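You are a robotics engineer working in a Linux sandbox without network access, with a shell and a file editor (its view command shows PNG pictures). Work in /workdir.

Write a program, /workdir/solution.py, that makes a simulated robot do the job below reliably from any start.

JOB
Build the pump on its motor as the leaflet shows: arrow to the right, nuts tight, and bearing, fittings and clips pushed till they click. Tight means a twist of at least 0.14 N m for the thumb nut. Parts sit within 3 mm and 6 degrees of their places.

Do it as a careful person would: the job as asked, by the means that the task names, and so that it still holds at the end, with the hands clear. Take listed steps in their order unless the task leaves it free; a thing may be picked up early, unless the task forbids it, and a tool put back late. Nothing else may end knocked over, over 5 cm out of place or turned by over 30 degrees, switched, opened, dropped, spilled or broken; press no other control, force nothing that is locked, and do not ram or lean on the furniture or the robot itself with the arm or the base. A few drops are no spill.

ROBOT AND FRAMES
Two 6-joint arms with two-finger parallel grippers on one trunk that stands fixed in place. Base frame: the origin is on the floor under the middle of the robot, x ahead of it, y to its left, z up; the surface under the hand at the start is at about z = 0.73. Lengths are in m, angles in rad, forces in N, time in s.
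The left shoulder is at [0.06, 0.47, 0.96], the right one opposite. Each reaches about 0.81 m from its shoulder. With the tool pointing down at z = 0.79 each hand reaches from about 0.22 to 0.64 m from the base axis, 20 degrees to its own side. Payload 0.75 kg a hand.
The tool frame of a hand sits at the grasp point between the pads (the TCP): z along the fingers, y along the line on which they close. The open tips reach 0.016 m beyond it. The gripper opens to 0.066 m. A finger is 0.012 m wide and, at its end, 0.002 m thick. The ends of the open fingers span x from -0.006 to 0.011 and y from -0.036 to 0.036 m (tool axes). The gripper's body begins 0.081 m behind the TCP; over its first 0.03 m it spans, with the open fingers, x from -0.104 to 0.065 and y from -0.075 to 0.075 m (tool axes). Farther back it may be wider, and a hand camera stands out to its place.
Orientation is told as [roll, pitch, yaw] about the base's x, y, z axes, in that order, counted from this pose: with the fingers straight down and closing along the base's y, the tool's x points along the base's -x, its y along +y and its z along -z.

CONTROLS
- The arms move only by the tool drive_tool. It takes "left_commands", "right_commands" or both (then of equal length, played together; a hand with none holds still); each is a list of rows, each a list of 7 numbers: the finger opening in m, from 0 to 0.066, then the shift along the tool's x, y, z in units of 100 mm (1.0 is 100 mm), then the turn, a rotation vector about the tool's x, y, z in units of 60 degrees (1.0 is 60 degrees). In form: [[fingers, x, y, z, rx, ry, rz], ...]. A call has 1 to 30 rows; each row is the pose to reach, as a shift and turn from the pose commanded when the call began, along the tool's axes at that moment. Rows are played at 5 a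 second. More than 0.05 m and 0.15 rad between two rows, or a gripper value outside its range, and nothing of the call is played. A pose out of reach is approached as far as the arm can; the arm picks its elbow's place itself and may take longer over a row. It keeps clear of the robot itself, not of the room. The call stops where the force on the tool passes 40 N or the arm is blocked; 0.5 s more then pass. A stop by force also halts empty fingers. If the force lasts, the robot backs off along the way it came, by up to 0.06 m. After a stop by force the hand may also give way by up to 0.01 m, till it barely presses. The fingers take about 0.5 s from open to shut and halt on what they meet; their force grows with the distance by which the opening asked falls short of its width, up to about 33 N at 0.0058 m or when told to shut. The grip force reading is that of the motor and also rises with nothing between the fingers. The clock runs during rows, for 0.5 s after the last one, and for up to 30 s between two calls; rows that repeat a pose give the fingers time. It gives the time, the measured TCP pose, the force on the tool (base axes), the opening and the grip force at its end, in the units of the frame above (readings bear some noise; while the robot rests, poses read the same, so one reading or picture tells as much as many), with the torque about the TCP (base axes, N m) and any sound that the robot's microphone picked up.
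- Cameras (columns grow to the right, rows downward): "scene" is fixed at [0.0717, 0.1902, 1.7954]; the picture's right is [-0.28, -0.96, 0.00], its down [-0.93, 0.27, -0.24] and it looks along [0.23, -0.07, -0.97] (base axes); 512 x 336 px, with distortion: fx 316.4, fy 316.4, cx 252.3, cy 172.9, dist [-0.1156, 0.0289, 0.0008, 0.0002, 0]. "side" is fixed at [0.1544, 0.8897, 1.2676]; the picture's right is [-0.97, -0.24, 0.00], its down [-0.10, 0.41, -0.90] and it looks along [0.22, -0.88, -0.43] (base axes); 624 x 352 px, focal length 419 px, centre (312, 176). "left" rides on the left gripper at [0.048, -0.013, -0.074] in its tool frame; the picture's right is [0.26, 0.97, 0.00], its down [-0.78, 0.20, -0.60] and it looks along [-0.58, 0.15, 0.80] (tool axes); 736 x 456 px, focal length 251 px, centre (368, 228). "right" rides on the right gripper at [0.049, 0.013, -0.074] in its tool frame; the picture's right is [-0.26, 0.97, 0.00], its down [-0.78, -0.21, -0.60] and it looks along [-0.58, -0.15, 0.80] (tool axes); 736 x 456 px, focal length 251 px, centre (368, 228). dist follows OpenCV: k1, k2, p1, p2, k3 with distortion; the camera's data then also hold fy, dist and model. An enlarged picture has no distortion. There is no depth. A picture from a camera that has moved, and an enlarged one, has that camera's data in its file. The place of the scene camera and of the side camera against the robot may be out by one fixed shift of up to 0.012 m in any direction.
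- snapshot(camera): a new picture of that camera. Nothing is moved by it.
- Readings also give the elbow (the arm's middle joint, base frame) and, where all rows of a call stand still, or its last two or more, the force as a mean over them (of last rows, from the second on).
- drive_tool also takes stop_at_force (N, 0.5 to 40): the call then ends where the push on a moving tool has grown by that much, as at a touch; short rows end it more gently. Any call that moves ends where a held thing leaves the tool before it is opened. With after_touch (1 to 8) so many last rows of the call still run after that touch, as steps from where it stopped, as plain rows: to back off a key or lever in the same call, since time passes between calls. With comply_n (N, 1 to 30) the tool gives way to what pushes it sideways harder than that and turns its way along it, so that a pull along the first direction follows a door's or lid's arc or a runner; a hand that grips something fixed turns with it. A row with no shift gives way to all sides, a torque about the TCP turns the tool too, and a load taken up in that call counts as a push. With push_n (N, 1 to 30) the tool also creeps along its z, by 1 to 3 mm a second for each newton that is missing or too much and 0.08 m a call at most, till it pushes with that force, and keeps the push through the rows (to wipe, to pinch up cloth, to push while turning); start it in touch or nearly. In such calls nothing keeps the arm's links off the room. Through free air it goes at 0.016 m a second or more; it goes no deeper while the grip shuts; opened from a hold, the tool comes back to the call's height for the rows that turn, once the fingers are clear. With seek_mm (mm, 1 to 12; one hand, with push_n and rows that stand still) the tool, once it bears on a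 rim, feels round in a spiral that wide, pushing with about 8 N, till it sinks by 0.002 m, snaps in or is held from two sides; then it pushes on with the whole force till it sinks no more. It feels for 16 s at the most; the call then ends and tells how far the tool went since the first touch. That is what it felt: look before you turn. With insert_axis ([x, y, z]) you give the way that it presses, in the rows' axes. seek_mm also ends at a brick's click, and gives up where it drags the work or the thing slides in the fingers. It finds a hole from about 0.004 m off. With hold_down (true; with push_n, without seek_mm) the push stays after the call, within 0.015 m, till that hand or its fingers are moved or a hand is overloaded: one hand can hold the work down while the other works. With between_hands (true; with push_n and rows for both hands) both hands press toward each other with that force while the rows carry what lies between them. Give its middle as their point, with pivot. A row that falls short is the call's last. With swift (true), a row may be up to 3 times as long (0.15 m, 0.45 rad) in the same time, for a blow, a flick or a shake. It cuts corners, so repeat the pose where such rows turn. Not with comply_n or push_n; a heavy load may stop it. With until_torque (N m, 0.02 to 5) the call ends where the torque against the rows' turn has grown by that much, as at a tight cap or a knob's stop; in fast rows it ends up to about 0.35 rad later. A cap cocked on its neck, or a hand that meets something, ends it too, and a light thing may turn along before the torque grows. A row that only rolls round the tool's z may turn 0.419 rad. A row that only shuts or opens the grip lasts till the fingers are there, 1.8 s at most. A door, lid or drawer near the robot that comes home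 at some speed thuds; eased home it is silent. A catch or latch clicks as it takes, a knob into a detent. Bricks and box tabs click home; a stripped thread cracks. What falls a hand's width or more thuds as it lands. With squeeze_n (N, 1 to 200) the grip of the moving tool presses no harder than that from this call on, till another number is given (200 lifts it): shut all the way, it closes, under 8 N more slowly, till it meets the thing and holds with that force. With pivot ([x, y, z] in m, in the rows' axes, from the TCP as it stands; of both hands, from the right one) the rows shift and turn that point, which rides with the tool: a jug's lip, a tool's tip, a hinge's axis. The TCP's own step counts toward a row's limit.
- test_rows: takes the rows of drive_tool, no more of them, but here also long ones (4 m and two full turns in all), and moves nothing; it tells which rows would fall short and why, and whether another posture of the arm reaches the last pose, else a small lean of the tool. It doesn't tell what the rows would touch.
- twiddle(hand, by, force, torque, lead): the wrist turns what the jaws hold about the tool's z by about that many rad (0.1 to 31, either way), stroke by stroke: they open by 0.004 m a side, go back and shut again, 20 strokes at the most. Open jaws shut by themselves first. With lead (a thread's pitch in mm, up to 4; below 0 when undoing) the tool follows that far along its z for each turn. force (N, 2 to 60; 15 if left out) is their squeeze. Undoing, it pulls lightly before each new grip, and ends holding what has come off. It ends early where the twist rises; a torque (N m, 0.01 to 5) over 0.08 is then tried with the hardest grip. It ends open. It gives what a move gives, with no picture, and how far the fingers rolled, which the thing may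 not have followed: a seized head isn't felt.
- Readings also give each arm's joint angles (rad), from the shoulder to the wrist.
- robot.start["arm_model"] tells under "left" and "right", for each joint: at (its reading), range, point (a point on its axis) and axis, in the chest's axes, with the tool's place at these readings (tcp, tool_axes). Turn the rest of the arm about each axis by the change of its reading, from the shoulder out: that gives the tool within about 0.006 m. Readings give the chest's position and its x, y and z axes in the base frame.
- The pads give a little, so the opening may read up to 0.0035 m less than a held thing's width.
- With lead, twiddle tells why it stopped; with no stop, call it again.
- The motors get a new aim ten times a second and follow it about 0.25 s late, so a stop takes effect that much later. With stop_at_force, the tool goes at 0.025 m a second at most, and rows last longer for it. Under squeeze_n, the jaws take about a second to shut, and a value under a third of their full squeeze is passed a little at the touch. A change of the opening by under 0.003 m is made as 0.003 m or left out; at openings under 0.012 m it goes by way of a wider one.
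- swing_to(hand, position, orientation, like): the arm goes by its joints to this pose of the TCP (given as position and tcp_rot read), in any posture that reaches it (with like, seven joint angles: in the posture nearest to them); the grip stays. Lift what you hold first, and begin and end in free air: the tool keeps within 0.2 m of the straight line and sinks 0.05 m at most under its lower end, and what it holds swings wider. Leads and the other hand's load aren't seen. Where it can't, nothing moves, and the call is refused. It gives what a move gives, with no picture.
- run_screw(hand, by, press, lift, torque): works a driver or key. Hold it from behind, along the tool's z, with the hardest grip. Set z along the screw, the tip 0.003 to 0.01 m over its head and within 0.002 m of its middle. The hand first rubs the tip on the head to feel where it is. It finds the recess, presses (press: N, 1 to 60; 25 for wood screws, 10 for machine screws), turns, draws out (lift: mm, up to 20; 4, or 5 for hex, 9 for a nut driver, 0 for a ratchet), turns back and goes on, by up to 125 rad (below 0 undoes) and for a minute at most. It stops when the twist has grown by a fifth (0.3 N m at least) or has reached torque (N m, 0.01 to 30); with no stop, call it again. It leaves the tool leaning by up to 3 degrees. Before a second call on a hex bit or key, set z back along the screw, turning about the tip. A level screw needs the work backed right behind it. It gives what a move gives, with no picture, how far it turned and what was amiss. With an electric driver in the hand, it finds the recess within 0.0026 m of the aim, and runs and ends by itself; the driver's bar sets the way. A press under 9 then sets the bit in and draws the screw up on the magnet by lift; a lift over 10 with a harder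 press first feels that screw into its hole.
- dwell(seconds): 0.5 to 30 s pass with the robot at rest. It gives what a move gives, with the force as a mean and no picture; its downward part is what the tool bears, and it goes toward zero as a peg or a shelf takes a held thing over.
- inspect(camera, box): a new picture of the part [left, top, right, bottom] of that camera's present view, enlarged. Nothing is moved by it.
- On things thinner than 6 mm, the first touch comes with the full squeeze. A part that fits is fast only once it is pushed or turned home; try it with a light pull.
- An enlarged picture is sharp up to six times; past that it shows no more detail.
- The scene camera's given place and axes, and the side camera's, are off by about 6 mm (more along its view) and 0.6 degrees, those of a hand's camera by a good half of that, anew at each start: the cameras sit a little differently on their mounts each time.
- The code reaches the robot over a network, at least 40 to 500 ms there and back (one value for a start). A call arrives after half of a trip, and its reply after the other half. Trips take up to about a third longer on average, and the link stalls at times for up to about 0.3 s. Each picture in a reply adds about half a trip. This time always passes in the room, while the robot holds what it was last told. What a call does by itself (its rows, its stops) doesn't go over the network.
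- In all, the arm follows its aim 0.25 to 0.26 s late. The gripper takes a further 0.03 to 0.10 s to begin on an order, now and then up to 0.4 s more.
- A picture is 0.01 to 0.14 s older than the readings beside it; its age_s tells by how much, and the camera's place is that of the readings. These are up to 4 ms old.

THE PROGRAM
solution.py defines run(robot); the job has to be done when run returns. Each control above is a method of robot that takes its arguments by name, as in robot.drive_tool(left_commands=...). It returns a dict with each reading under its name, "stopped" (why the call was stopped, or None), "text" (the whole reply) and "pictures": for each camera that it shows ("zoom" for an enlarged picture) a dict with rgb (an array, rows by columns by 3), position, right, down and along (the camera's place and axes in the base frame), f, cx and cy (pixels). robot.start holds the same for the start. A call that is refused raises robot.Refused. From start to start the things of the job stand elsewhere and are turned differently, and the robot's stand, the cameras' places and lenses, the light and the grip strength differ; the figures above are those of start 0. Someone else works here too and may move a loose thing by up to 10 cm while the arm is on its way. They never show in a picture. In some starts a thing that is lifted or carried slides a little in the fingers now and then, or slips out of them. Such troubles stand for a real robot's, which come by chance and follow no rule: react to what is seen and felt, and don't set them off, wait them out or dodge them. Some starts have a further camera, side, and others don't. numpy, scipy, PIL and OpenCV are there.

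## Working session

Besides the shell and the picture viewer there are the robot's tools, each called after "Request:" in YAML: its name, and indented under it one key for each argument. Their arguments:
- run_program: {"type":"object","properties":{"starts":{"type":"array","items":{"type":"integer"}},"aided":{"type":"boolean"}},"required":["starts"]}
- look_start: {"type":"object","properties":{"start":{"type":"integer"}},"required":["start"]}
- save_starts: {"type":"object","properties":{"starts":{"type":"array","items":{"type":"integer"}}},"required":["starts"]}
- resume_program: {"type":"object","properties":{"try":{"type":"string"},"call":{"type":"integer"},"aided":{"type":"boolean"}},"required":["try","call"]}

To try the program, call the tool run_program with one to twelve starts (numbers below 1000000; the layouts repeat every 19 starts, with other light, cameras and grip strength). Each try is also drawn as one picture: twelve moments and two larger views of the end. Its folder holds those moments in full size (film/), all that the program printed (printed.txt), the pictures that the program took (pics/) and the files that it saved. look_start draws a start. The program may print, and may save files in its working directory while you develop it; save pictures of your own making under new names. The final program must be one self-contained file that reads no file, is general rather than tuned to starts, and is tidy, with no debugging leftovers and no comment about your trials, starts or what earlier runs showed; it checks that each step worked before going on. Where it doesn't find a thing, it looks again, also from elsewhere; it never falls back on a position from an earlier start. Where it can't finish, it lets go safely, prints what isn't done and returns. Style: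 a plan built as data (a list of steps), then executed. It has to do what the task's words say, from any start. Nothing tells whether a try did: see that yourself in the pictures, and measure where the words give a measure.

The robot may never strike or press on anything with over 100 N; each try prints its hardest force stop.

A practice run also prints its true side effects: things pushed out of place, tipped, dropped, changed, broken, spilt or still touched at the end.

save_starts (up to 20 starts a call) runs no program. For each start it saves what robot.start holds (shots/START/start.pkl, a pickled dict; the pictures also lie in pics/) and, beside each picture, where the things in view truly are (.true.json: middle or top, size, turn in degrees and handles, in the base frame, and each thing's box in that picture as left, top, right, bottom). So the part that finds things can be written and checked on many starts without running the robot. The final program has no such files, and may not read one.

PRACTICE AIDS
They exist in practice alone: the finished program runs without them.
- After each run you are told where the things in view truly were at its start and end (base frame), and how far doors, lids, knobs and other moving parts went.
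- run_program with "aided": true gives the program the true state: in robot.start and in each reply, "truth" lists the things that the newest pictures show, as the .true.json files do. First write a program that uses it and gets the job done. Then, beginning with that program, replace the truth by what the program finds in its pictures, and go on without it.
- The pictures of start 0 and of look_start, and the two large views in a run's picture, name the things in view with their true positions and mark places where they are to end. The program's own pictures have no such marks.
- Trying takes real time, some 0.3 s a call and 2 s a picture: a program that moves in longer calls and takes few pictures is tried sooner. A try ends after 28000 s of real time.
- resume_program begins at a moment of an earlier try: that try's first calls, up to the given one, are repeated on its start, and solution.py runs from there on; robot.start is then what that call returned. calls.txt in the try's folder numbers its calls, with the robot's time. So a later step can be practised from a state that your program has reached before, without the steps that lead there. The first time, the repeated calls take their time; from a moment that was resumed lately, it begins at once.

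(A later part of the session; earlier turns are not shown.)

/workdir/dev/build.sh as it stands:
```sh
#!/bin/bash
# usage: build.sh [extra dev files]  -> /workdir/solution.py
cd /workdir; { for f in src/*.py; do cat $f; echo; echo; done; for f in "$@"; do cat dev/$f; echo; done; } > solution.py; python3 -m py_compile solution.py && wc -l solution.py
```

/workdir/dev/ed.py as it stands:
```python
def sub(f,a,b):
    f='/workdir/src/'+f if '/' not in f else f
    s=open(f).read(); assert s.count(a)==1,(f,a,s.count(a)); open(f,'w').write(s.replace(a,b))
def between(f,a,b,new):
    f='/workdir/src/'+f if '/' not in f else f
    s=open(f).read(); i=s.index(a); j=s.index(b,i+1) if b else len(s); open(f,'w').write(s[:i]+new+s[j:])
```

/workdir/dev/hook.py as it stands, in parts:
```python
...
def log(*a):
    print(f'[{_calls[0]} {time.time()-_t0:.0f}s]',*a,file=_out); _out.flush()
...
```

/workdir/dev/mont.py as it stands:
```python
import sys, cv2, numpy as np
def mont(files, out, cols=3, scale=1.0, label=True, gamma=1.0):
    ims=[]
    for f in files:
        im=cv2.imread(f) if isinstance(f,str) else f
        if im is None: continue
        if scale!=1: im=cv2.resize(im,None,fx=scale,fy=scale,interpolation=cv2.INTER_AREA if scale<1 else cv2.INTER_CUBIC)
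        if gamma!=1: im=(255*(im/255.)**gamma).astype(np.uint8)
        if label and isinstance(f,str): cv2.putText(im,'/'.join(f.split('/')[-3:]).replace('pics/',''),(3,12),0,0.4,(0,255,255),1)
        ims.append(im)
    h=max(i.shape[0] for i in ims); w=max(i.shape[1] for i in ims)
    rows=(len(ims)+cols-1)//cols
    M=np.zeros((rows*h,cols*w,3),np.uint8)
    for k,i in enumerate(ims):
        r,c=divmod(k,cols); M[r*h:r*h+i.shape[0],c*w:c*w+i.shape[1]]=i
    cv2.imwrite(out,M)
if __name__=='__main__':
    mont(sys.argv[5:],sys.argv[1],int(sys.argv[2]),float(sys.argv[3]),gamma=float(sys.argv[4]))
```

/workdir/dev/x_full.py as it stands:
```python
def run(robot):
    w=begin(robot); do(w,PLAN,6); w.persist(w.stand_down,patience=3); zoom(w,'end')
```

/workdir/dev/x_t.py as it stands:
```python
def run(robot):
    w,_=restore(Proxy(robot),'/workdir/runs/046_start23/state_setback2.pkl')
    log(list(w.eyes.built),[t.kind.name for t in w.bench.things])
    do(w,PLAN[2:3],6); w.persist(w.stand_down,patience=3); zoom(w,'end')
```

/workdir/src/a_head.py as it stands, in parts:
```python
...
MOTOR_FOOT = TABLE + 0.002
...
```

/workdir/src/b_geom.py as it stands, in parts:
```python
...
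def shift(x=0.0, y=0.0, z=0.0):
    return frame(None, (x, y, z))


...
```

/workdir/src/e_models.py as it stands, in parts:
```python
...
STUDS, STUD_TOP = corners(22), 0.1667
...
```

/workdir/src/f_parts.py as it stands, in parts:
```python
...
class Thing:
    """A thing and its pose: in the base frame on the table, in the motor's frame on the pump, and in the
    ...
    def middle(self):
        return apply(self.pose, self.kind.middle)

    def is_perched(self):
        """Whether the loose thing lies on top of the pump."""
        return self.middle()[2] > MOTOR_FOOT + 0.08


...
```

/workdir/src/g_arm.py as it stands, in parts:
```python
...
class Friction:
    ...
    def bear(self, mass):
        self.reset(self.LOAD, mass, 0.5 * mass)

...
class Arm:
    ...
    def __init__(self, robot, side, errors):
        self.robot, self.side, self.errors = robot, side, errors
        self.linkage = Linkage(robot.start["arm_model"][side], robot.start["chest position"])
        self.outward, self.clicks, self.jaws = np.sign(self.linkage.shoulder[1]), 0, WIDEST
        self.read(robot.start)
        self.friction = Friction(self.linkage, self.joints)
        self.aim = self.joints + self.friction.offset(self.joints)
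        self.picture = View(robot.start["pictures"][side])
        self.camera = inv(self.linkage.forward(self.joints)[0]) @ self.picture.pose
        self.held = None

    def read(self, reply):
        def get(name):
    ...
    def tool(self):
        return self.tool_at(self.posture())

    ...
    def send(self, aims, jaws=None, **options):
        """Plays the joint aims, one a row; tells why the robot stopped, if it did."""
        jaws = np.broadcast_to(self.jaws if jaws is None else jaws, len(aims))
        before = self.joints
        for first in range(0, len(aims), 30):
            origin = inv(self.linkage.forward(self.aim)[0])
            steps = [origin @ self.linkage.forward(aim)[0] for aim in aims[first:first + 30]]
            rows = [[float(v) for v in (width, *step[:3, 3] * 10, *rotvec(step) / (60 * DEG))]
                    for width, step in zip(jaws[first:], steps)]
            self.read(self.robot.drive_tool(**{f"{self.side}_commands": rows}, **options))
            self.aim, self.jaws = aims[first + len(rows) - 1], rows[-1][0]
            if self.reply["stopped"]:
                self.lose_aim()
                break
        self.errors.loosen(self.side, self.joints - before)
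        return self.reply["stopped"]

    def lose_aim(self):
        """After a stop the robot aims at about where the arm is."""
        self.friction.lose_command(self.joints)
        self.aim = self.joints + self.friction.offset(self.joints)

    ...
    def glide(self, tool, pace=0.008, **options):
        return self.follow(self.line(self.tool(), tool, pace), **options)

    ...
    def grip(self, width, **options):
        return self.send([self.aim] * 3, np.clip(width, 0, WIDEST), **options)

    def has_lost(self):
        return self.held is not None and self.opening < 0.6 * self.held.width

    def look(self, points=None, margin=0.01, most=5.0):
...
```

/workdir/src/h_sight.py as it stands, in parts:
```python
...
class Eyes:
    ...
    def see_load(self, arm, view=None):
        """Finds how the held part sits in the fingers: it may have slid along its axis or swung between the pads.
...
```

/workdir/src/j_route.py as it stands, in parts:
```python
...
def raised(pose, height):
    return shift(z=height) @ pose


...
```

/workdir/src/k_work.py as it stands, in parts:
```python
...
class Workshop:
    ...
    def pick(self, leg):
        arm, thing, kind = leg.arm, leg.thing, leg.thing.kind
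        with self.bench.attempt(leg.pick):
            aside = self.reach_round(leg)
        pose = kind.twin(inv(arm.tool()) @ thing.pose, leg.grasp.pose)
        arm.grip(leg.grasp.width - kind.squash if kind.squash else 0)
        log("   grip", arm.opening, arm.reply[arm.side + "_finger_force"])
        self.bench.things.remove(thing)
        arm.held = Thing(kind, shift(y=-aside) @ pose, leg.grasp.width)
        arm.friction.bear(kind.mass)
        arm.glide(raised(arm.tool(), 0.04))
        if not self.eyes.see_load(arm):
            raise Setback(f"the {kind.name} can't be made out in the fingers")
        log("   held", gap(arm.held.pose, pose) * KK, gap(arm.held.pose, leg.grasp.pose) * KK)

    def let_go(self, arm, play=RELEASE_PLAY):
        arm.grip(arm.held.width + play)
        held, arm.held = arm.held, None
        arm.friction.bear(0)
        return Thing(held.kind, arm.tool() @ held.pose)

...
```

Request:
resume_program:
  try: "046_start23"
  call: 228
  aided: true

```text
start 23: the program crashed; ended at 391 s after 7 calls; force stops 0; side effects: none; picture: runs/047_start23/film.png
truly, at the start (base frame, m): bearing housing middle [0.342, -0.119, 0.741], turned 2.0 degrees; pump diaphragm middle [0.64, 0.094, 0.735], turned 116.0 degrees; valve plate middle [0.312, 0.301, 0.736], turned -9.0 degrees; valve cartridge middle [0.329, 0.112, 0.739], turned 136.0 degrees; valve cartridge middle [0.441, 0.159, 0.739], turned -33.0 degrees; valve cartridge middle [0.429, 0.127, 0.739], turned 125.0 degrees; valve cartridge middle [0.524, 0.309, 0.739], turned -94.0 degrees; pump cover middle [0.354, -0.006, 0.745], turned 90.0 degrees; drive bearing middle [0.419, 0.035, 0.737], turned 3.0 degrees; thumb nut middle [0.555, -0.116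, 0.737], turned -78.0 degrees; thumb nut middle [0.473, -0.258, 0.737], turned -101.0 degrees; thumb nut middle [0.468, -0.112, 0.737], turned -173.0 degrees; thumb nut middle [0.6, -0.127, 0.737], turned -61.0 degrees; port fitting middle [0.385, 0.41, 0.742], turned 109.0 degrees; port clip middle [0.534, -0.193, 0.737], turned 86.0 degrees; port fitting middle [0.42, -0.183, 0.742], turned 119.0 degrees
truly, at the end (base frame, m): bearing housing middle [0.511, 0.001, 0.833], turned -90.0 degrees; pump diaphragm middle [0.506, 0.001, 0.896], turned 99.0 degrees; valve plate middle [0.312, 0.301, 0.736], turned -9.0 degrees; valve cartridge middle [0.329, 0.112, 0.739], turned 136.0 degrees; valve cartridge middle [0.441, 0.159, 0.739], turned -33.0 degrees; valve cartridge middle [0.429, 0.127, 0.739], turned 125.0 degrees; valve cartridge middle [0.524, 0.309, 0.739], turned -94.0 degrees; pump cover middle [0.354, -0.006, 0.745], turned 90.0 degrees; drive bearing middle [0.51, 0.0, 0.829], turned 61.0 degrees; thumb nut middle [0.555, -0.116, 0.737], turned -78.0 degrees; thumb nut middle [0.473, -0.258, 0.737], turned -101.0 degrees; thumb nut middle [0.468, -0.112, 0.737], turned -173.0 degrees; thumb nut middle [0.6, -0.127, 0.737], turned -61.0 degrees; port fitting middle [0.385, 0.41, 0.742], turned 109.0 degrees; port clip middle [0.534, -0.193, 0.737], turned 86.0 degrees; port fitting middle [0.42, -0.183, 0.742], turned 119.0 degrees
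Traceback (most recent call last):
  File "solution.py", line 2456, in run
    do(w,PLAN[2:3],6); w.persist(w.stand_down,patience=3); zoom(w,'end')
    ~~^^^^^^^^^^^^^^^
  File "solution.py", line 2436, in do
    try: w.persist(j.work,j.recover,tries)
         ~~~~~~~~~^^^^^^^^^^^^^^^^^^^^^^^^
  File "solution.py", line 1893, in persist
    return action()
  File "solution.py", line 1961, in work
    self.bring()
    ~~~~~~~~~~^^
  File "solution.py", line 1986, in bring
    self.fetch()
    ~~~~~~~~~~^^
  File "solution.py", line 1980, in fetch
    self.arm, pose = self.shop.fetch(self.kind, self.places @ shift(z=self.short), self.world()[:3, 2] * self.lead)
                     ~~~~~~~~~~~~~~~^^^^^^^^^^^^^^^^^^^^^^^^^^^^^^^^^^^^^^^^^^^^^^^^^^^^^^^^^^^^^^^^^^^^^^^^^^^^^^^
  File "solution.py", line 1861, in fetch
    self.pick(leg)
    ~~~~~~~~~^^^^^
  File "solution.py", line 1816, in pick
    aside = self.reach_round(leg)
  File "solution.py", line 1798, in reach_round
    self.bench.see(arm, thing)
    ~~~~~~~~~~~~~~^^^^^^^^^^^^
  File "solution.py", line 1291, in see
    for height, tilt in ((0.0005, 0.3 * DEG), (0.005, 8 * DEG))[thing.is_perched():]:
                        ~~~~~~~~~~~~~~~~~~~~~~~~~~~~~~~~~~~~~~~^^^^^^^^^^^^^^^^^^^^^
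TypeError: slice indices must be integers or None or have an __index__ method
```

```bash
cd /workdir; sed -i 's/return self.middle()\[2\] > MOTOR_FOOT + 0.08/return bool(self.middle()[2] > MOTOR_FOOT + 0.08)/' src/f_parts.py; dev/build.sh hook.py x_a.py x_t.py; cat runs/047_start23/out.txt | cut -c1-150
```

```text
2457 solution.py
[228 225s] ['bearing', 'bearing housing'] ['clip', 'clip', 'thumb nut', 'thumb nut', 'thumb nut', 'thumb nut', 'cartridge', 'cartridge', 'cover', 'val
[228 225s] STEP diaphragm
[230 228s] sight 1 s=0.54 z=0.8 n=677 [514.63   0.69 732.24]
[230 228s] perch 2 s=0.91 z=1.4 n=477 [512.9    4.04 891.56]
[230 229s] LEG diaphragm left 45 True 2.08 [511.2    2.24 896.47] 0.0
[234 236s] scan 3 [ 4.51  0.19 -0.33]
```

Request:
resume_program:
  try: "046_start23"
  call: 228
  aided: true

```text
start 23: the program ran to its end; ended at 487 s after 59 calls; force stops 0; side effects: none; picture: runs/048_start23/film.png
truly, at the start (base frame, m): bearing housing middle [0.342, -0.119, 0.741], turned 2.0 degrees; pump diaphragm middle [0.64, 0.094, 0.735], turned 116.0 degrees; valve plate middle [0.312, 0.301, 0.736], turned -9.0 degrees; valve cartridge middle [0.329, 0.112, 0.739], turned 136.0 degrees; valve cartridge middle [0.441, 0.159, 0.739], turned -33.0 degrees; valve cartridge middle [0.429, 0.127, 0.739], turned 125.0 degrees; valve cartridge middle [0.524, 0.309, 0.739], turned -94.0 degrees; pump cover middle [0.354, -0.006, 0.745], turned 90.0 degrees; drive bearing middle [0.419, 0.035, 0.737], turned 3.0 degrees; thumb nut middle [0.555, -0.116, 0.737], turned -78.0 degrees; thumb nut middle [0.473, -0.258, 0.737], turned -101.0 degrees; thumb nut middle [0.468, -0.112, 0.737], turned -173.0 degrees; thumb nut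 middle [0.6, -0.127, 0.737], turned -61.0 degrees; port fitting middle [0.385, 0.41, 0.742], turned 109.0 degrees; port clip middle [0.534, -0.193, 0.737], turned 86.0 degrees; port fitting middle [0.42, -0.183, 0.742], turned 119.0 degrees
truly, at the end (base frame, m): bearing housing middle [0.511, 0.001, 0.833], turned -90.0 degrees; pump diaphragm middle [0.506, 0.001, 0.896], turned 100.0 degrees; valve plate middle [0.312, 0.301, 0.736], turned -9.0 degrees; valve cartridge middle [0.329, 0.112, 0.739], turned 136.0 degrees; valve cartridge middle [0.441, 0.159, 0.739], turned -33.0 degrees; valve cartridge middle [0.429, 0.127, 0.739], turned 125.0 degrees; valve cartridge middle [0.524, 0.309, 0.739], turned -94.0 degrees; pump cover middle [0.354, -0.006, 0.745], turned 90.0 degrees; drive bearing middle [0.51, 0.0, 0.829], turned 61.0 degrees; thumb nut middle [0.555, -0.116, 0.737], turned -78.0 degrees; thumb nut middle [0.473, -0.258, 0.737], turned -101.0 degrees; thumb nut middle [0.468, -0.112, 0.737], turned -173.0 degrees; thumb nut middle [0.6, -0.127, 0.737], turned -61.0 degrees; port fitting middle [0.385, 0.41, 0.742], turned 109.0 degrees; port clip middle [0.534, -0.193, 0.737], turned 86.0 degrees; port fitting middle [0.42, -0.183, 0.742], turned 119.0 degrees
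```

```bash
cd /workdir; cat runs/048_start23/out.txt | grep -v 'want\|patch\|     \[' | cut -c1-150
```

```text
[228 0s] ['bearing', 'bearing housing'] ['clip', 'clip', 'thumb nut', 'thumb nut', 'thumb nut', 'thumb nut', 'cartridge', 'cartridge', 'cover', 'valve
[228 0s] STEP diaphragm
[230 4s] sight 1 s=0.53 z=0.8 n=680 [514.61   0.68 732.26]
[230 4s] perch 2 s=0.91 z=1.4 n=476 [512.92   4.05 891.54]
[230 4s] LEG diaphragm left 45 True 2.08 [511.21   2.25 896.45] 0.0
[234 12s] scan 3 [ 4.5   0.19 -0.33]
[235 13s] sight 4 s=0.86 z=0.2 n=722 [512.66   3.64 891.96]
[237 15s] sight 5 s=0.83 z=0.2 n=713 [513.01   3.55 892.37]
[237 15s]    miss [ 9.51 -8.7  22.39]
[239 17s] sight 6 s=0.80 z=0.2 n=680 [512.6    3.56 891.94]
[239 17s]    miss [-0.12 -1.3   0.91]
[240 19s]    grip 0.0576 5.0
[241 21s]    ROBOT drive_tool stopped in row 8 (left hand): the held thing left the tool; the commanded pose is now the measured one []
[242 21s] load 7 s=0.06 z=1.2 n=667 [ 6.75 -0.75 21.81]
[242 21s] load 8 s=0.11 z=2.9 n=260 [11.8  -0.92 22.17]
[242 21s] SETBACK the diaphragm can't be made out in the fingers
[243 22s] zoom 9 setback
[243 22s] SAVED setback1 call 243 clock None
[245 27s] load 10 s=0.14 z=1.0 n=495 [ 6.43 -0.08 21.49]
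[245 27s] load 11 s=0.21 z=4.6 n=146 [ 4.41 -2.37 16.28]
[245 27s] SETBACK the diaphragm can't be made out in the fingers
[246 27s] zoom 12 setback
[246 27s] SAVED setback2 call 246 clock None
[249 34s] load 13 s=0.10 z=1.1 n=671 [ 5.69 -0.34 20.97]
[249 34s] load 14 s=0.32 z=5.1 n=267 [ 5.74 -4.04 15.7 ]
[252 44s] LEG diaphragm left 38 True 1.98 [336.41 189.55 733.88] 0.0
[255 47s] gone diaphragm [336.41 189.55 733.88]
[255 47s] scan 15 [ 4.77  0.18 -0.29]
[255 47s] SETBACK the diaphragm has been moved
[256 48s] zoom 16 setback
[256 48s] SAVED setback3 call 256 clock None
[258 52s] sight 17 s=0.52 z=1.2 n=655 [514.45   1.01 732.22]
[258 52s] perch 18 s=0.87 z=1.5 n=441 [512.63   3.59 892.84]
[258 53s] LEG diaphragm left 45 True 2.07 [510.93   1.72 897.73] 0.0
[261 56s] scan 19 [ 4.51  0.19 -0.33]
[262 57s] cartridge 20 s=0.30 z=1.3 n=43 [611.28 -39.05 747.89]
[263 58s] sight 21 s=0.88 z=0.2 n=701 [513.13   4.07 892.11]
[265 60s] sight 22 s=0.85 z=0.2 n=714 [513.1    3.66 892.79]
[265 60s]    miss [11.08 -8.33 21.81]
[267 62s] sight 23 s=0.82 z=0.4 n=681 [512.83   3.23 891.52]
[267 62s]    miss [ 0.35  0.26 -0.62]
[268 63s]    grip 0.0576 4.8
[269 64s]    ROBOT drive_tool stopped in row 8 (left hand): the held thing left the tool; the commanded pose is now the measured one []
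[270 65s] load 24 s=0.06 z=0.9 n=674 [ 6.68 -0.29 19.86]
[270 65s] load 25 s=0.10 z=3.0 n=246 [12.16 -1.48 20.56]
[270 65s] SETBACK the diaphragm can't be made out in the fingers
[271 66s] zoom 26 setback
[271 66s] SAVED setback4 call 271 clock None
[273 70s] load 27 s=0.15 z=1.1 n=498 [ 7.48  0.53 19.55]
[273 70s] load 28 s=0.17 z=1.4 n=381 [ 8.57 -0.21 18.  ]
[273 70s] SETBACK the diaphragm can't be made out in the fingers
[274 70s] zoom 29 setback
[274 70s] SAVED setback5 call 274 clock None
[276 75s] load 30 s=0.13 z=2.6 n=676 [ 5.01 -0.79 18.27]
[276 75s] load 31 s=0.19 z=3.7 n=266 [ 2.83  0.45 12.8 ]
[279 79s] LEG diaphragm right 38 True 1.76 [ 335.03 -130.11  733.67] 0.0
[284 86s] gone diaphragm [ 335.03 -130.11  733.67]
[284 86s] scan 32 [ 4.55  0.17 -0.31]
[284 86s] SETBACK the diaphragm has been moved
[285 86s] zoom 33 setback
[285 86s] SAVED setback6 call 285 clock None
[285 86s] FAILED the diaphragm has been moved
[287 89s] zoom 34 end
```

```bash
cd /workdir; F=runs/048_start23/fits; python3 dev/mont.py dev/m.png 2 1 1.0 $F/0002_* $F/0006_* $F/0009_* $F/0018_*
```

```text
(no output)
```

View /workdir/dev/m.png

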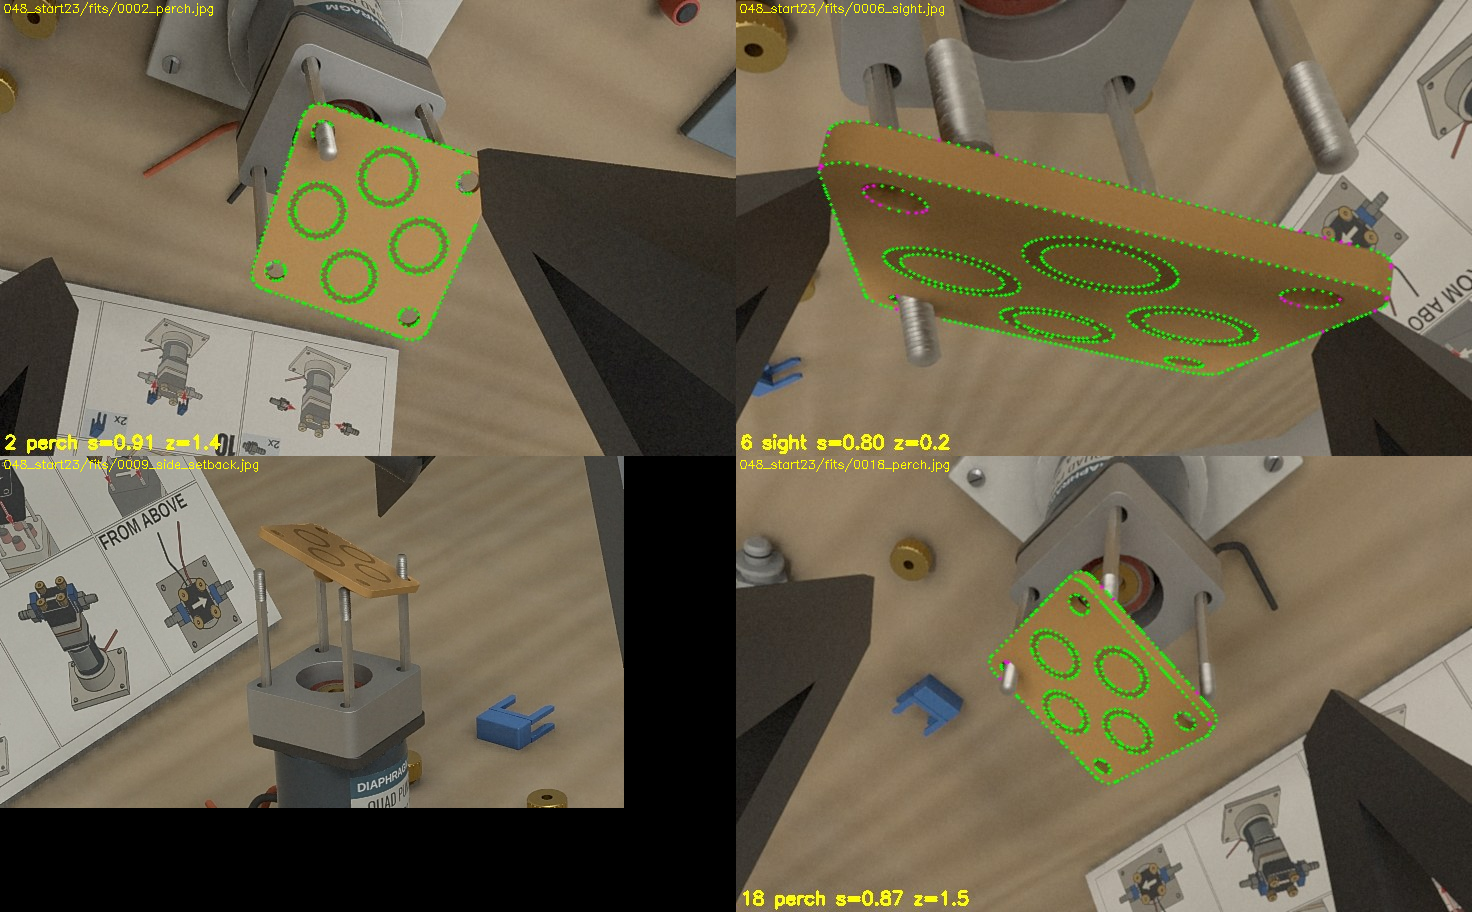

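```bash
cd /workdir; cat > /tmp/e3.py <<'E'
import sys; sys.path.insert(0,'/workdir/dev')
from ed import *
sub('g_arm.py','''            if self.reply["stopped"]:
                self.lose_aim()
''','''            if self.reply["stopped"]:
                self.slipped |= "left the tool" in self.reply["stopped"]
                self.lose_aim()
''')
sub('g_arm.py','''        self.held = None

''','''        self.held, self.slipped = None, False

''')
sub('g_arm.py','''    def has_lost(self):
        return self.held is not None and self.opening < 0.6 * self.held.width
''','''    def carry(self, thing):
        """Notes what the hand holds from now on, if anything."""
        self.held, self.slipped = thing, False
        self.friction.bear(thing.kind.mass if thing else 0)

    def has_lost(self):
        """Whether the part has left the fingers: they close after a hard one, but not after a soft one."""
        return bool(self.held and (self.opening < 0.6 * self.held.width or self.held.kind.squash and self.slipped))
''')
between('k_work.py','        arm.grip(leg.grasp.width - kind.squash','        if not self.eyes.see_load(arm):','''        gentle = leg.grasp.width - kind.squash if kind.squash else 0
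        arm.grip(gentle - 0.008 * thing.is_perched())
        log("   grip", arm.opening, arm.reply[arm.side + "_finger_force"])
        self.bench.things.remove(thing)
        arm.carry(Thing(kind, shift(y=-aside) @ pose, leg.grasp.width))
        arm.glide(raised(arm.tool(), max(MOTOR_FOOT + STUD_TOP + 0.03 - thing.middle()[2], 0.04)
                         if thing.is_perched() else 0.04))
        if thing.is_perched():
            arm.grip(gentle)
''')
sub('k_work.py','''        held, arm.held = arm.held, None
        arm.friction.bear(0)
''','''        held = arm.held
        arm.carry(None)
''')
E
python3 /tmp/e3.py;  dev/build.sh hook.py x_a.py x_t.py
```

```text
2467 solution.py
```

Request:
resume_program:
  try: "046_start23"
  call: 228
  aided: true

```text
start 23: the program ran to its end; ended at 560 s after 113 calls; force stops 0; side effects: none; picture: runs/049_start23/film.png
truly, at the start (base frame, m): bearing housing middle [0.342, -0.119, 0.741], turned 2.0 degrees; pump diaphragm middle [0.64, 0.094, 0.735], turned 116.0 degrees; valve plate middle [0.312, 0.301, 0.736], turned -9.0 degrees; valve cartridge middle [0.329, 0.112, 0.739], turned 136.0 degrees; valve cartridge middle [0.441, 0.159, 0.739], turned -33.0 degrees; valve cartridge middle [0.429, 0.127, 0.739], turned 125.0 degrees; valve cartridge middle [0.524, 0.309, 0.739], turned -94.0 degrees; pump cover middle [0.354, -0.006, 0.745], turned 90.0 degrees; drive bearing middle [0.419, 0.035, 0.737], turned 3.0 degrees; thumb nut middle [0.555, -0.116, 0.737], turned -78.0 degrees; thumb nut middle [0.473, -0.258, 0.737], turned -101.0 degrees; thumb nut middle [0.468, -0.112, 0.737], turned -173.0 degrees; thumb nut middle [0.6, -0.127, 0.737], turned -61.0 degrees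; port fitting middle [0.385, 0.41, 0.742], turned 109.0 degrees; port clip middle [0.534, -0.193, 0.737], turned 86.0 degrees; port fitting middle [0.42, -0.183, 0.742], turned 119.0 degrees
truly, at the end (base frame, m): bearing housing middle [0.511, 0.001, 0.833], turned -90.0 degrees; pump diaphragm middle [0.501, 0.004, 0.891], turned 112.0 degrees; valve plate middle [0.312, 0.301, 0.736], turned -9.0 degrees; valve cartridge middle [0.329, 0.112, 0.739], turned 136.0 degrees; valve cartridge middle [0.441, 0.159, 0.739], turned -33.0 degrees; valve cartridge middle [0.429, 0.127, 0.739], turned 125.0 degrees; valve cartridge middle [0.524, 0.309, 0.739], turned -94.0 degrees; pump cover middle [0.354, -0.006, 0.745], turned 90.0 degrees; drive bearing middle [0.51, 0.0, 0.829], turned 61.0 degrees; thumb nut middle [0.555, -0.116, 0.737], turned -78.0 degrees; thumb nut middle [0.473, -0.258, 0.737], turned -101.0 degrees; thumb nut middle [0.468, -0.112, 0.737], turned -173.0 degrees; thumb nut middle [0.6, -0.127, 0.737], turned -61.0 degrees; port fitting middle [0.385, 0.41, 0.742], turned 109.0 degrees; port clip middle [0.534, -0.193, 0.737], turned 86.0 degrees; port fitting middle [0.42, -0.183, 0.742], turned 119.0 degrees
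```

```bash
cd /workdir; cat runs/049_start23/out.txt | grep -v 'want\|patch\|     \[' | cut -c1-150
```

```text
[228 0s] ['bearing', 'bearing housing'] ['clip', 'clip', 'thumb nut', 'thumb nut', 'thumb nut', 'thumb nut', 'cartridge', 'cartridge', 'cover', 'valve
[228 0s] STEP diaphragm
[230 3s] sight 1 s=0.55 z=0.9 n=684 [515.02   0.28 732.55]
[230 3s] perch 2 s=0.91 z=1.4 n=471 [512.96   4.13 891.48]
[230 4s] LEG diaphragm left 45 True 2.08 [511.26   2.33 896.39] 0.0
[234 10s] scan 3 [ 4.5   0.19 -0.33]
[235 10s] sight 4 s=0.86 z=0.3 n=716 [512.03   3.06 891.65]
[237 12s] sight 5 s=0.82 z=0.6 n=730 [513.13   4.42 890.77]
[237 12s]    miss [ 8.88 -8.48 21.41]
[239 14s] sight 6 s=0.82 z=0.1 n=669 [512.7    3.83 890.99]
[239 14s]    miss [-0.75  0.34  0.03]
[240 15s]    grip 0.0562 32.2
[243 19s] load 7 s=0.79 z=4.7 n=658 [ 6.75  0.45 21.48]
[243 19s]    held [ 0.87  0.09  1.2  -3.33  3.1  -0.75] [ 0.11  0.45  1.23 -3.27  2.96 -0.44]
[244 21s]    ROBOT drive_tool stopped in row 4 (left hand): the held thing left the tool; the commanded pose is now the measured one []
[244 21s] SETBACK the left arm was stopped on its way
[245 21s] zoom 8 setback
[245 21s] SAVED setback1 call 245 clock None
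[248 25s] scan 9 [ 4.59  0.19 -0.32]
[249 26s] diaphragm 10 s=0.19 z=2.4 n=334 [ 689.69 -124.43  732.95]
[250 27s] diaphragm 11 s=0.18 z=1.4 n=333 [ 693.52 -129.88  729.  ]
[251 28s] diaphragm 12 s=0.16 z=2.4 n=388 [691.15 -84.64 733.94]
[252 29s] diaphragm 13 s=0.15 z=2.3 n=330 [ 669.25 -127.12  728.97]
[253 30s] thumb_nut 14 s=0.29 z=1.0 n=75 [ 656.09 -133.24  738.84]
[254 30s] diaphragm 15 s=0.24 z=2.5 n=91 [591.54 -83.88 726.81]
[255 31s] bearing 16 s=0.24 z=1.3 n=99 [719.14 144.59 731.35]
[257 33s] sight 17 s=0.51 z=1.8 n=659 [512.56   0.78 731.68]
[257 33s] perch 18 s=0.85 z=1.4 n=450 [511.86   4.17 892.07]
[257 34s] LEG diaphragm left 45 True 2.09 [510.16   2.44 897.  ] 0.0
[260 37s] scan 19 [ 4.52  0.19 -0.33]
[261 38s] cartridge 20 s=0.26 z=0.8 n=44 [600.59 -45.29 735.86]
[262 38s] sight 21 s=0.87 z=0.2 n=703 [512.64   4.59 892.01]
[264 40s] sight 22 s=0.84 z=0.4 n=709 [511.93   4.33 890.83]
[264 40s]    miss [11.72 -9.47 20.74]
[266 42s] sight 23 s=0.83 z=0.2 n=687 [512.45   4.31 891.86]
[266 42s]    miss [0.08 1.53 0.6 ]
[267 43s]    grip 0.0565 32.2
[270 47s] load 24 s=0.05 z=1.4 n=699 [ 6.85  0.82 20.93]
[270 47s] load 25 s=0.07 z=3.3 n=261 [13.25 -0.22 21.94]
[270 47s] SETBACK the diaphragm can't be made out in the fingers
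[271 48s] zoom 26 setback
[271 48s] SAVED setback2 call 271 clock None
[273 50s] load 27 s=0.08 z=0.9 n=482 [ 7.08  0.39 20.89]
[273 50s] load 28 s=0.27 z=2.1 n=158 [ 6.43 -0.19 18.56]
[273 50s] SETBACK the diaphragm can't be made out in the fingers
[274 51s] zoom 29 setback
[274 51s] SAVED setback3 call 274 clock None
[278 59s] load 30 s=0.12 z=2.0 n=684 [ 7.92 -0.79 21.96]
[278 59s] load 31 s=0.25 z=2.3 n=230 [ 4.68 -1.   16.11]
[281 63s] LEG diaphragm left 38 True 1.98 [335.46 185.07 734.47] 0.0
[284 65s] gone diaphragm [335.46 185.07 734.47]
[284 65s] scan 32 [ 4.78  0.18 -0.29]
[285 66s] bearing 33 s=0.14 z=2.5 n=357 [453.72 226.8  737.76]
[285 66s] SETBACK the diaphragm has been moved
[286 66s] zoom 34 setback
[286 66s] SAVED setback4 call 286 clock None
[288 70s] sight 35 s=0.50 z=1.3 n=640 [514.66   0.43 732.04]
[288 71s] perch 36 s=0.45 z=1.0 n=169 [512.03   3.28 830.54]
[291 76s] sight 37 s=0.60 z=1.3 n=655 [514.99   1.27 732.66]
[291 76s] perch 38 s=0.88 z=1.8 n=467 [507.23   8.55 884.11]
[291 77s] LEG diaphragm right 26 True 0.0 [507.79   6.6  889.22] 0.005
[294 81s] scan 39 [ 4.55  0.18 -0.31]
[295 82s] cartridge 40 s=0.27 z=1.1 n=43 [609.14 -20.6  735.95]
[296 83s] sight 41 s=0.88 z=0.3 n=713 [507.16   7.36 884.67]
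[298 85s] sight 42 s=0.84 z=0.5 n=738 [506.11   8.3  884.26]
[298 85s]    miss [14.47 -8.87 21.78]
[300 87s] sight 43 s=0.84 z=0.5 n=743 [507.45   7.4  884.49]
[300 87s]    miss [ 1.28 -0.2  -0.56]
[301 88s]    grip 0.0562 32.2
[304 92s] load 44 s=0.26 z=3.7 n=765 [ 6.15  0.08 23.06]
[304 92s] load 45 s=0.74 z=2.5 n=763 [ 3.59  0.38 22.69]
[304 92s]    held [ -2.76   0.59   1.88  -1.06 -21.2   -0.96] [ -1.46   0.38   1.31  -1.03 -21.08  -1.13]
[307 98s] load 46 s=0.02 z=0.2 n=738 [ 3.63  0.4  22.64]
[307 98s] load 47 s=0.03 z=2.4 n=768 [ 2.    0.25 16.21]
[310 102s] LEG diaphragm right 38 True 1.76 [ 337.79 -126.32  736.95] 0.0
[313 105s] gone diaphragm [ 337.79 -126.32  736.95]
[313 106s] scan 48 [ 4.47  0.17 -0.31]
[314 107s] fitting 49 s=0.21 z=1.6 n=340 [461.01 -64.88 744.93]
[315 108s] bearing 50 s=0.16 z=0.8 n=380 [446.35 -48.04 728.48]
[315 108s] SETBACK the diaphragm has been moved
[316 108s] zoom 51 setback
[316 108s] SAVED setback5 call 316 clock None
[318 111s] sight 52 s=0.55 z=0.8 n=670 [514.96   1.3  732.77]
[318 111s] perch 53 s=0.89 z=1.9 n=501 [506.54   7.89 885.72]
[318 113s] LEG diaphragm right 15 True 0.0 [506.31   5.67 890.75] 0.005
[321 116s] scan 54 [ 4.6   0.18 -0.3 ]
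[322 117s] cartridge 55 s=0.34 z=1.1 n=40 [605.45 -19.33 736.13]
[323 118s] sight 56 s=0.90 z=0.3 n=707 [506.39   7.08 884.64]
[325 120s] sight 57 s=0.86 z=0.4 n=744 [505.5    7.33 884.6 ]
[325 120s]    miss [ 9.6  -9.24 20.85]
[327 122s] sight 58 s=0.82 z=0.3 n=742 [506.11   7.56 885.51]
[327 122s]    miss [-0.58  1.15  0.61]
[328 123s]    grip 0.0562 32.6
[329 125s]    ROBOT drive_tool stopped in row 7 (right hand): the held thing left the tool; the commanded pose is now the measured one []
[330 126s] SETBACK the diaphragm isn't in the fingers
[331 126s] zoom 59 setback
[331 126s] SAVED setback6 call 331 clock None
[331 126s] FAILED the diaphragm isn't in the fingers
[332 130s] SETBACK the diaphragm isn't in the fingers
[333 130s] zoom 60 setback
[333 130s] SAVED setback7 call 333 clock None
[336 134s] scan 61 [ 4.59  0.18 -0.31]
[337 136s] cartridge 62 s=0.17 z=0.6 n=44 [596.43 -35.98 729.19]
[338 137s] cartridge 63 s=0.15 z=0.6 n=46 [609.9  -45.61 729.36]
[339 138s] thumb_nut 64 s=0.26 z=1.4 n=60 [603.25  -2.01 741.09]
[341 141s] zoom 65 end
```

```bash
cd /workdir; dev/build.sh hook.py x_a.py x_full.py
```

```text
2465 solution.py
```

Request:
run_program:
  starts: [23,31,26,28]
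  aided: true

```text
start 23: the program crashed; ended at 1034 s after 782 calls; force stops 0; side effects: quad nut is still touched; picture: runs/050_start23/film.png
truly, at the start (base frame, m): bearing housing middle [0.342, -0.119, 0.741], turned 2.0 degrees; pump diaphragm middle [0.64, 0.094, 0.735], turned 116.0 degrees; valve plate middle [0.312, 0.301, 0.736], turned -9.0 degrees; valve cartridge middle [0.329, 0.112, 0.739], turned 136.0 degrees; valve cartridge middle [0.441, 0.159, 0.739], turned -33.0 degrees; valve cartridge middle [0.429, 0.127, 0.739], turned 125.0 degrees; valve cartridge middle [0.524, 0.309, 0.739], turned -94.0 degrees; pump cover middle [0.354, -0.006, 0.745], turned 90.0 degrees; drive bearing middle [0.419, 0.035, 0.737], turned 3.0 degrees; thumb nut middle [0.555, -0.116, 0.737], turned -78.0 degrees; thumb nut middle [0.473, -0.258, 0.737], turned -101.0 degrees; thumb nut middle [0.468, -0.112, 0.737], turned -173.0 degrees; thumb nut middle [0.6, -0.127, 0.737], turned -61.0 degrees; port fitting middle [0.385, 0.41, 0.742], turned 109.0 degrees; port clip middle [0.534, -0.193, 0.737], turned 86.0 degrees; port fitting middle [0.42, -0.183, 0.742], turned 119.0 degrees
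truly, at the end (base frame, m): bearing housing middle [0.511, 0.001, 0.833], turned -90.0 degrees; pump diaphragm middle [0.51, 0.0, 0.842], turned -180.0 degrees; valve plate middle [0.51, 0.0, 0.854], turned 180.0 degrees; valve cartridge middle [0.511, -0.015, 0.861], turned 100.0 degrees; valve cartridge middle [0.494, 0.0, 0.862], turned 55.0 degrees; valve cartridge middle [0.511, 0.017, 0.861], turned -102.0 degrees; valve cartridge middle [0.526, 0.0, 0.861], turned 152.0 degrees; pump cover middle [0.51, 0.001, 0.875], turned -90.0 degrees; drive bearing middle [0.51, 0.0, 0.829], turned 76.0 degrees; thumb nut middle [0.555, -0.116, 0.737], turned -78.0 degrees; thumb nut middle [0.473, -0.258, 0.737], turned -101.0 degrees; thumb nut middle [0.468, -0.112, 0.737], turned -173.0 degrees; thumb nut middle [0.535, 0.029, 0.901], turned 3.0 degrees; port fitting middle [0.385, 0.41, 0.742], turned 109.0 degrees; port clip middle [0.534, -0.193, 0.737], turned 86.0 degrees; port fitting middle [0.42, -0.183, 0.742], turned 119.0 degrees
Traceback (most recent call last):
  File "solution.py", line 2464, in run
    w=begin(robot); do(w,PLAN,6); w.persist(w.stand_down,patience=3); zoom(w,'end')
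                                  ~~~~~~~~~^^^^^^^^^^^^^^^^^^^^^^^^^
  File "solution.py", line 1907, in persist
    raise Setback(str(last))
<run_path>.Setback: the thumb nut can't be put down

start 31: the program ran to its end; ended at 2571 s after 1367 calls; force stops 0; side effects: none; picture: runs/050_start31/film.png
truly, at the start (base frame, m): bearing housing middle [0.333, 0.129, 0.741], turned 177.0 degrees; pump diaphragm middle [0.654, 0.439, 0.735], turned 61.0 degrees; valve plate middle [0.33, 0.612, 0.736], turned 161.0 degrees; valve cartridge middle [0.374, 0.346, 0.736], turned -31.0 degrees; valve cartridge middle [0.475, 0.292, 0.739], turned 48.0 degrees; valve cartridge middle [0.359, 0.194, 0.739], turned 121.0 degrees; valve cartridge middle [0.555, 0.097, 0.739], turned 148.0 degrees; pump cover middle [0.514, 0.022, 0.745], turned 42.0 degrees; drive bearing middle [0.306, 0.251, 0.737], turned 70.0 degrees; thumb nut middle [0.297, -0.047, 0.737], turned 63.0 degrees; thumb nut middle [0.273, 0.072, 0.737], turned 15.0 degrees; thumb nut middle [0.373, 0.027, 0.737], turned 51.0 degrees; thumb nut middle [0.459, -0.093, 0.737], turned 175.0 degrees; port fitting middle [0.435, 0.587, 0.742], turned 127.0 degrees; port clip middle [0.4, -0.06, 0.737], turned -172.0 degrees; port fitting middle [0.324, -0.11, 0.742], turned 92.0 degrees
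truly, at the end (base frame, m): bearing housing middle [0.461, 0.15, 0.833], turned 180.0 degrees; pump diaphragm middle [0.461, 0.149, 0.842], turned 0.0 degrees; valve plate middle [0.46, 0.15, 0.854], turned 180.0 degrees; pump cover middle [0.459, 0.15, 0.875], turned -90.0 degrees; drive bearing middle [0.46, 0.15, 0.829], turned -94.0 degrees; thumb nut middle [0.482, 0.172, 0.897], turned -106.0 degrees; thumb nut middle [0.438, 0.172, 0.897], turned -113.0 degrees; thumb nut middle [0.438, 0.128, 0.897], turned -133.0 degrees; thumb nut middle [0.482, 0.128, 0.897], turned -63.0 degrees; port fitting middle [0.459, 0.092, 0.874], turned 0.0 degrees; port clip middle [0.459, 0.19, 0.882], turned -90.0 degrees; port fitting middle [0.459, 0.207, 0.874], turned 0.0 degrees; port clip middle [0.459, 0.11, 0.882], turned 90.0 degrees; pump parts board middle [0.411, 0.409, 0.737], turned -116.0 degrees

start 26: the program ran to its end; ended at 2439 s after 1280 calls; force stops 1, the hardest at 43 N; side effects: none; picture: runs/050_start26/film.png
truly, at the start (base frame, m): bearing housing middle [0.449, 0.073, 0.741], turned -39.0 degrees; pump diaphragm middle [0.542, -0.221, 0.735], turned 122.0 degrees; valve plate middle [0.568, -0.038, 0.736], turned -142.0 degrees; valve cartridge middle [0.36, 0.033, 0.739], turned 147.0 degrees; valve cartridge middle [0.307, -0.159, 0.739], turned 118.0 degrees; valve cartridge middle [0.24, 0.167, 0.739], turned 9.0 degrees; valve cartridge middle [0.517, 0.224, 0.739], turned -78.0 degrees; pump cover middle [0.285, -0.491, 0.745], turned -159.0 degrees; drive bearing middle [0.276, 0.047, 0.737], turned -91.0 degrees; thumb nut middle [0.246, -0.218, 0.737], turned -112.0 degrees; thumb nut middle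 [0.279, -0.321, 0.737], turned -130.0 degrees; thumb nut middle [0.303, -0.214, 0.737], turned 7.0 degrees; thumb nut middle [0.451, -0.249, 0.737], turned 8.0 degrees; port fitting middle [0.256, 0.226, 0.742], turned 89.0 degrees; port clip middle [0.381, -0.203, 0.737], turned 133.0 degrees; port fitting middle [0.338, -0.338, 0.742], turned 88.0 degrees
truly, at the end (base frame, m): bearing housing middle [0.411, -0.099, 0.833], turned 0.0 degrees; pump diaphragm middle [0.41, -0.099, 0.842], turned -180.0 degrees; valve plate middle [0.411, -0.099, 0.854], turned -90.0 degrees; valve cartridge middle [0.426, -0.1, 0.861], turned -168.0 degrees; valve cartridge middle [0.41, -0.084, 0.861], turned 16.0 degrees; valve cartridge middle [0.411, -0.115, 0.861], turned -85.0 degrees; valve cartridge middle [0.395, -0.1, 0.861], turned 137.0 degrees; pump cover middle [0.409, -0.1, 0.875], turned -90.0 degrees; drive bearing middle [0.41, -0.1, 0.829], turned 42.0 degrees; thumb nut middle [0.388, -0.078, 0.897], turned -50.0 degrees; thumb nut middle [0.432, -0.122, 0.897], turned -64.0 degrees; thumb nut middle [0.388, -0.122, 0.897], turned 103.0 degrees; thumb nut middle [0.432, -0.078, 0.897], turned 101.0 degrees; port fitting middle [0.41, -0.043, 0.874], turned 180.0 degrees; port clip middle [0.409, -0.06, 0.882], turned -90.0 degrees; port fitting middle [0.409, -0.158, 0.874], turned 0.0 degrees

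start 28: the program ran to its end; ended at 2347 s after 1280 calls; force stops 0; side effects: none; picture: runs/050_start28/film.png
truly, at the start (base frame, m): bearing housing middle [0.221, 0.098, 0.741], turned -17.0 degrees; pump diaphragm middle [0.228, 0.446, 0.735], turned 13.0 degrees; valve plate middle [0.432, 0.555, 0.736], turned 174.0 degrees; valve cartridge middle [0.266, 0.203, 0.739], turned -81.0 degrees; valve cartridge middle [0.605, 0.031, 0.739], turned 162.0 degrees; valve cartridge middle [0.515, 0.425, 0.739], turned -116.0 degrees; valve cartridge middle [0.607, 0.197, 0.739], turned -50.0 degrees; pump cover middle [0.496, 0.277, 0.745], turned -149.0 degrees; drive bearing middle [0.413, 0.249, 0.737], turned -43.0 degrees; thumb nut middle [0.455, 0.008, 0.737], turned 9.0 degrees; thumb nut middle [0.301, -0.059, 0.737], turned 158.0 degrees; thumb nut middle [0.358, 0.004, 0.737], turned -80.0 degrees; thumb nut middle [0.372, -0.13, 0.737], turned -168.0 degrees; port fitting middle [0.449, 0.408, 0.742], turned 55.0 degrees; port clip middle [0.538, -0.061, 0.737], turned -86.0 degrees; port fitting middle [0.328, -0.199, 0.742], turned 102.0 degrees
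truly, at the end (base frame, m): bearing housing middle [0.41, 0.101, 0.833], turned 90.0 degrees; pump diaphragm middle [0.41, 0.1, 0.842], turned 180.0 degrees; valve plate middle [0.41, 0.1, 0.854], turned 90.0 degrees; valve cartridge middle [0.41, 0.085, 0.861], turned 66.0 degrees; valve cartridge middle [0.41, 0.116, 0.861], turned -169.0 degrees; valve cartridge middle [0.426, 0.1, 0.861], turned -127.0 degrees; pump cover middle [0.41, 0.1, 0.875], turned -90.0 degrees; drive bearing middle [0.41, 0.1, 0.829], turned -33.0 degrees; thumb nut middle [0.432, 0.078, 0.897], turned 7.0 degrees; thumb nut middle [0.432, 0.122, 0.897], turned -9.0 degrees; thumb nut middle [0.388, 0.078, 0.897], turned 32.0 degrees; thumb nut middle [0.388, 0.122, 0.897], turned -6.0 degrees; port fitting middle [0.41, 0.043, 0.874], turned 0.0 degrees; port clip middle [0.41, 0.14, 0.882], turned 89.0 degrees; port fitting middle [0.41, 0.157, 0.874], turned 180.0 degrees; port clip middle [0.41, 0.06, 0.882], turned 89.0 degrees
```

```bash
cd /workdir; for s in 31 26 28; do echo == $s; grep 'SETBACK\|ROBOT\|WRONG\|MISSING\|EXTRA\|TIGHT\|FAILED' runs/050_start$s/out.txt | cut -c1-170 | sed 's/  */ /g'; tail -1 runs/050_start$s/out.txt; done
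```

```text
== 31
[120 160s] EXTRA clip [ 562.87 -188.81 744.92]
[120 160s] EXTRA holder [413.2 416.91 735.95]
[149 209s] ROBOT drive_tool None [('heard', 'snap')]
[193 263s] SETBACK the diaphragm has been moved
[247 329s] ROBOT drive_tool stopped in row 3 (left hand): the held thing left the tool; the commanded pose is now the measured one []
[473 756s] SETBACK something is in the way of the cartridge
[565 912s] ROBOT drive_tool stopped in row 9 (right hand): the held thing left the tool; the commanded pose is now the measured one []
[565 912s] SETBACK the right arm was stopped on its way
[588 947s] SETBACK the fingers don't get round the cover
[734 1327s] TIGHT [0. 0. 0. 0. 0. 0.23 0.21] 6.319444444444442
[835 1608s] TIGHT [0. 0. 0. 0. 0. 0.28 0.27] 6.22222222222222
[938 1900s] TIGHT [0. 0. 0. 0. 0. 0.24 0.29] 6.261111111111109
[1053 2222s] TIGHT [0. 0. 0. 0. 0. 0. 0.24 0.21] 6.183333333333332
[1074 2283s] TIGHT [0.21 0.2 ] 6.31111111111111
[1095 2340s] TIGHT [0.23 0.17] 6.31111111111111
[1116 2392s] TIGHT [0.27 0.3 ] 6.31111111111111
[1137 2441s] TIGHT [0.28 0.21] 6.31111111111111
[1175 2519s] ROBOT drive_tool stopped in row 5 (left hand): the arm was blocked; the commanded pose is now the measured one [('heard', 'snap')]
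[1225 2638s] ROBOT drive_tool None [('heard', 'snap')]
[1298 2785s] ROBOT drive_tool None [('heard', 'snap')]
[1360 2883s] ROBOT drive_tool None [('heard', 'snap')]
[1367 2892s] zoom 743 end
== 26
[97 130s] EXTRA holder [344.46 171. 735.09]
[97 130s] EXTRA clip [ 324.23 -267.52 733.91]
[140 188s] ROBOT drive_tool stopped in row 6 (left hand): the force on the tool passed its limit at 43 N (the readings are from after the stop); the commanded pose is 
[159 209s] ROBOT drive_tool None [('heard', 'snap')]
[601 988s] TIGHT [0. 0. 0. 0. 0. 0.21 0.23] 6.338888888888887
[702 1263s] TIGHT [0. 0. 0. 0. 0. 0.29 0.18] 6.163888888888887
[805 1549s] TIGHT [0. 0. 0. 0. 0. 0.24 0.24] 6.2416666666666645
[908 1826s] TIGHT [0. 0. 0. 0. 0. 0.23 0.2 ] 6.2416666666666645
[932 1904s] TIGHT [0.24 0.21] 6.5444444444444425
[956 1985s] TIGHT [0.28 0.24] 6.5444444444444425
[986 2085s] TIGHT [0.24 0.12 0.2 ] 6.62222222222222
[1009 2149s] TIGHT [0.18 0.2 ] 6.31111111111111
[1039 2211s] ROBOT drive_tool None [('heard', 'snap')]
[1119 2402s] ROBOT drive_tool None [('heard', 'snap')]
[1177 2496s] ROBOT drive_tool None [('heard', 'snap')]
[1273 2681s] ROBOT drive_tool None [('heard', 'snap')]
[1280 2692s] zoom 641 end
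== 28
[104 135s] EXTRA cartridge [605.41 22.32 737.1 ]
[104 135s] EXTRA holder [345.27 366.02 736.69]
[134 177s] ROBOT drive_tool None [('heard', 'snap')]
[578 971s] TIGHT [0. 0. 0. 0. 0. 0.23 0.28] 6.319444444444442
[677 1232s] TIGHT [0. 0. 0. 0. 0. 0.17 0.17] 6.163888888888887
[776 1497s] TIGHT [0. 0. 0. 0. 0. 0.24 0.26] 6.280555555555553
[904 1805s] TIGHT [0. 0. 0. 0. 0. 0. 0.24 0.2 ] 6.338888888888887
[925 1859s] TIGHT [0.27 0.17] 6.31111111111111
[936 1892s] ROBOT drive_tool stopped in row 5 (left hand): the held thing left the tool; the commanded pose is now the measured one []
[957 1954s] TIGHT [0. 0.17 0.14] 6.6999999999999975
[978 2007s] TIGHT [0.23 0.22] 6.31111111111111
[1002 2068s] TIGHT [0.22 0.24] 6.3888888888888875
[1034 2137s] ROBOT drive_tool None [('heard', 'snap')]
[1101 2259s] ROBOT drive_tool None [('heard', 'snap')]
[1156 2366s] ROBOT drive_tool None [('heard', 'snap')]
[1199 2438s] ROBOT drive_tool stopped in row 30 (left hand): the held thing left the tool; the commanded pose is now the measured one []
[1199 2438s] SETBACK the left arm was stopped on its way
[1272 2550s] ROBOT drive_tool None [('heard', 'snap')]
[1280 2562s] zoom 608 end
```

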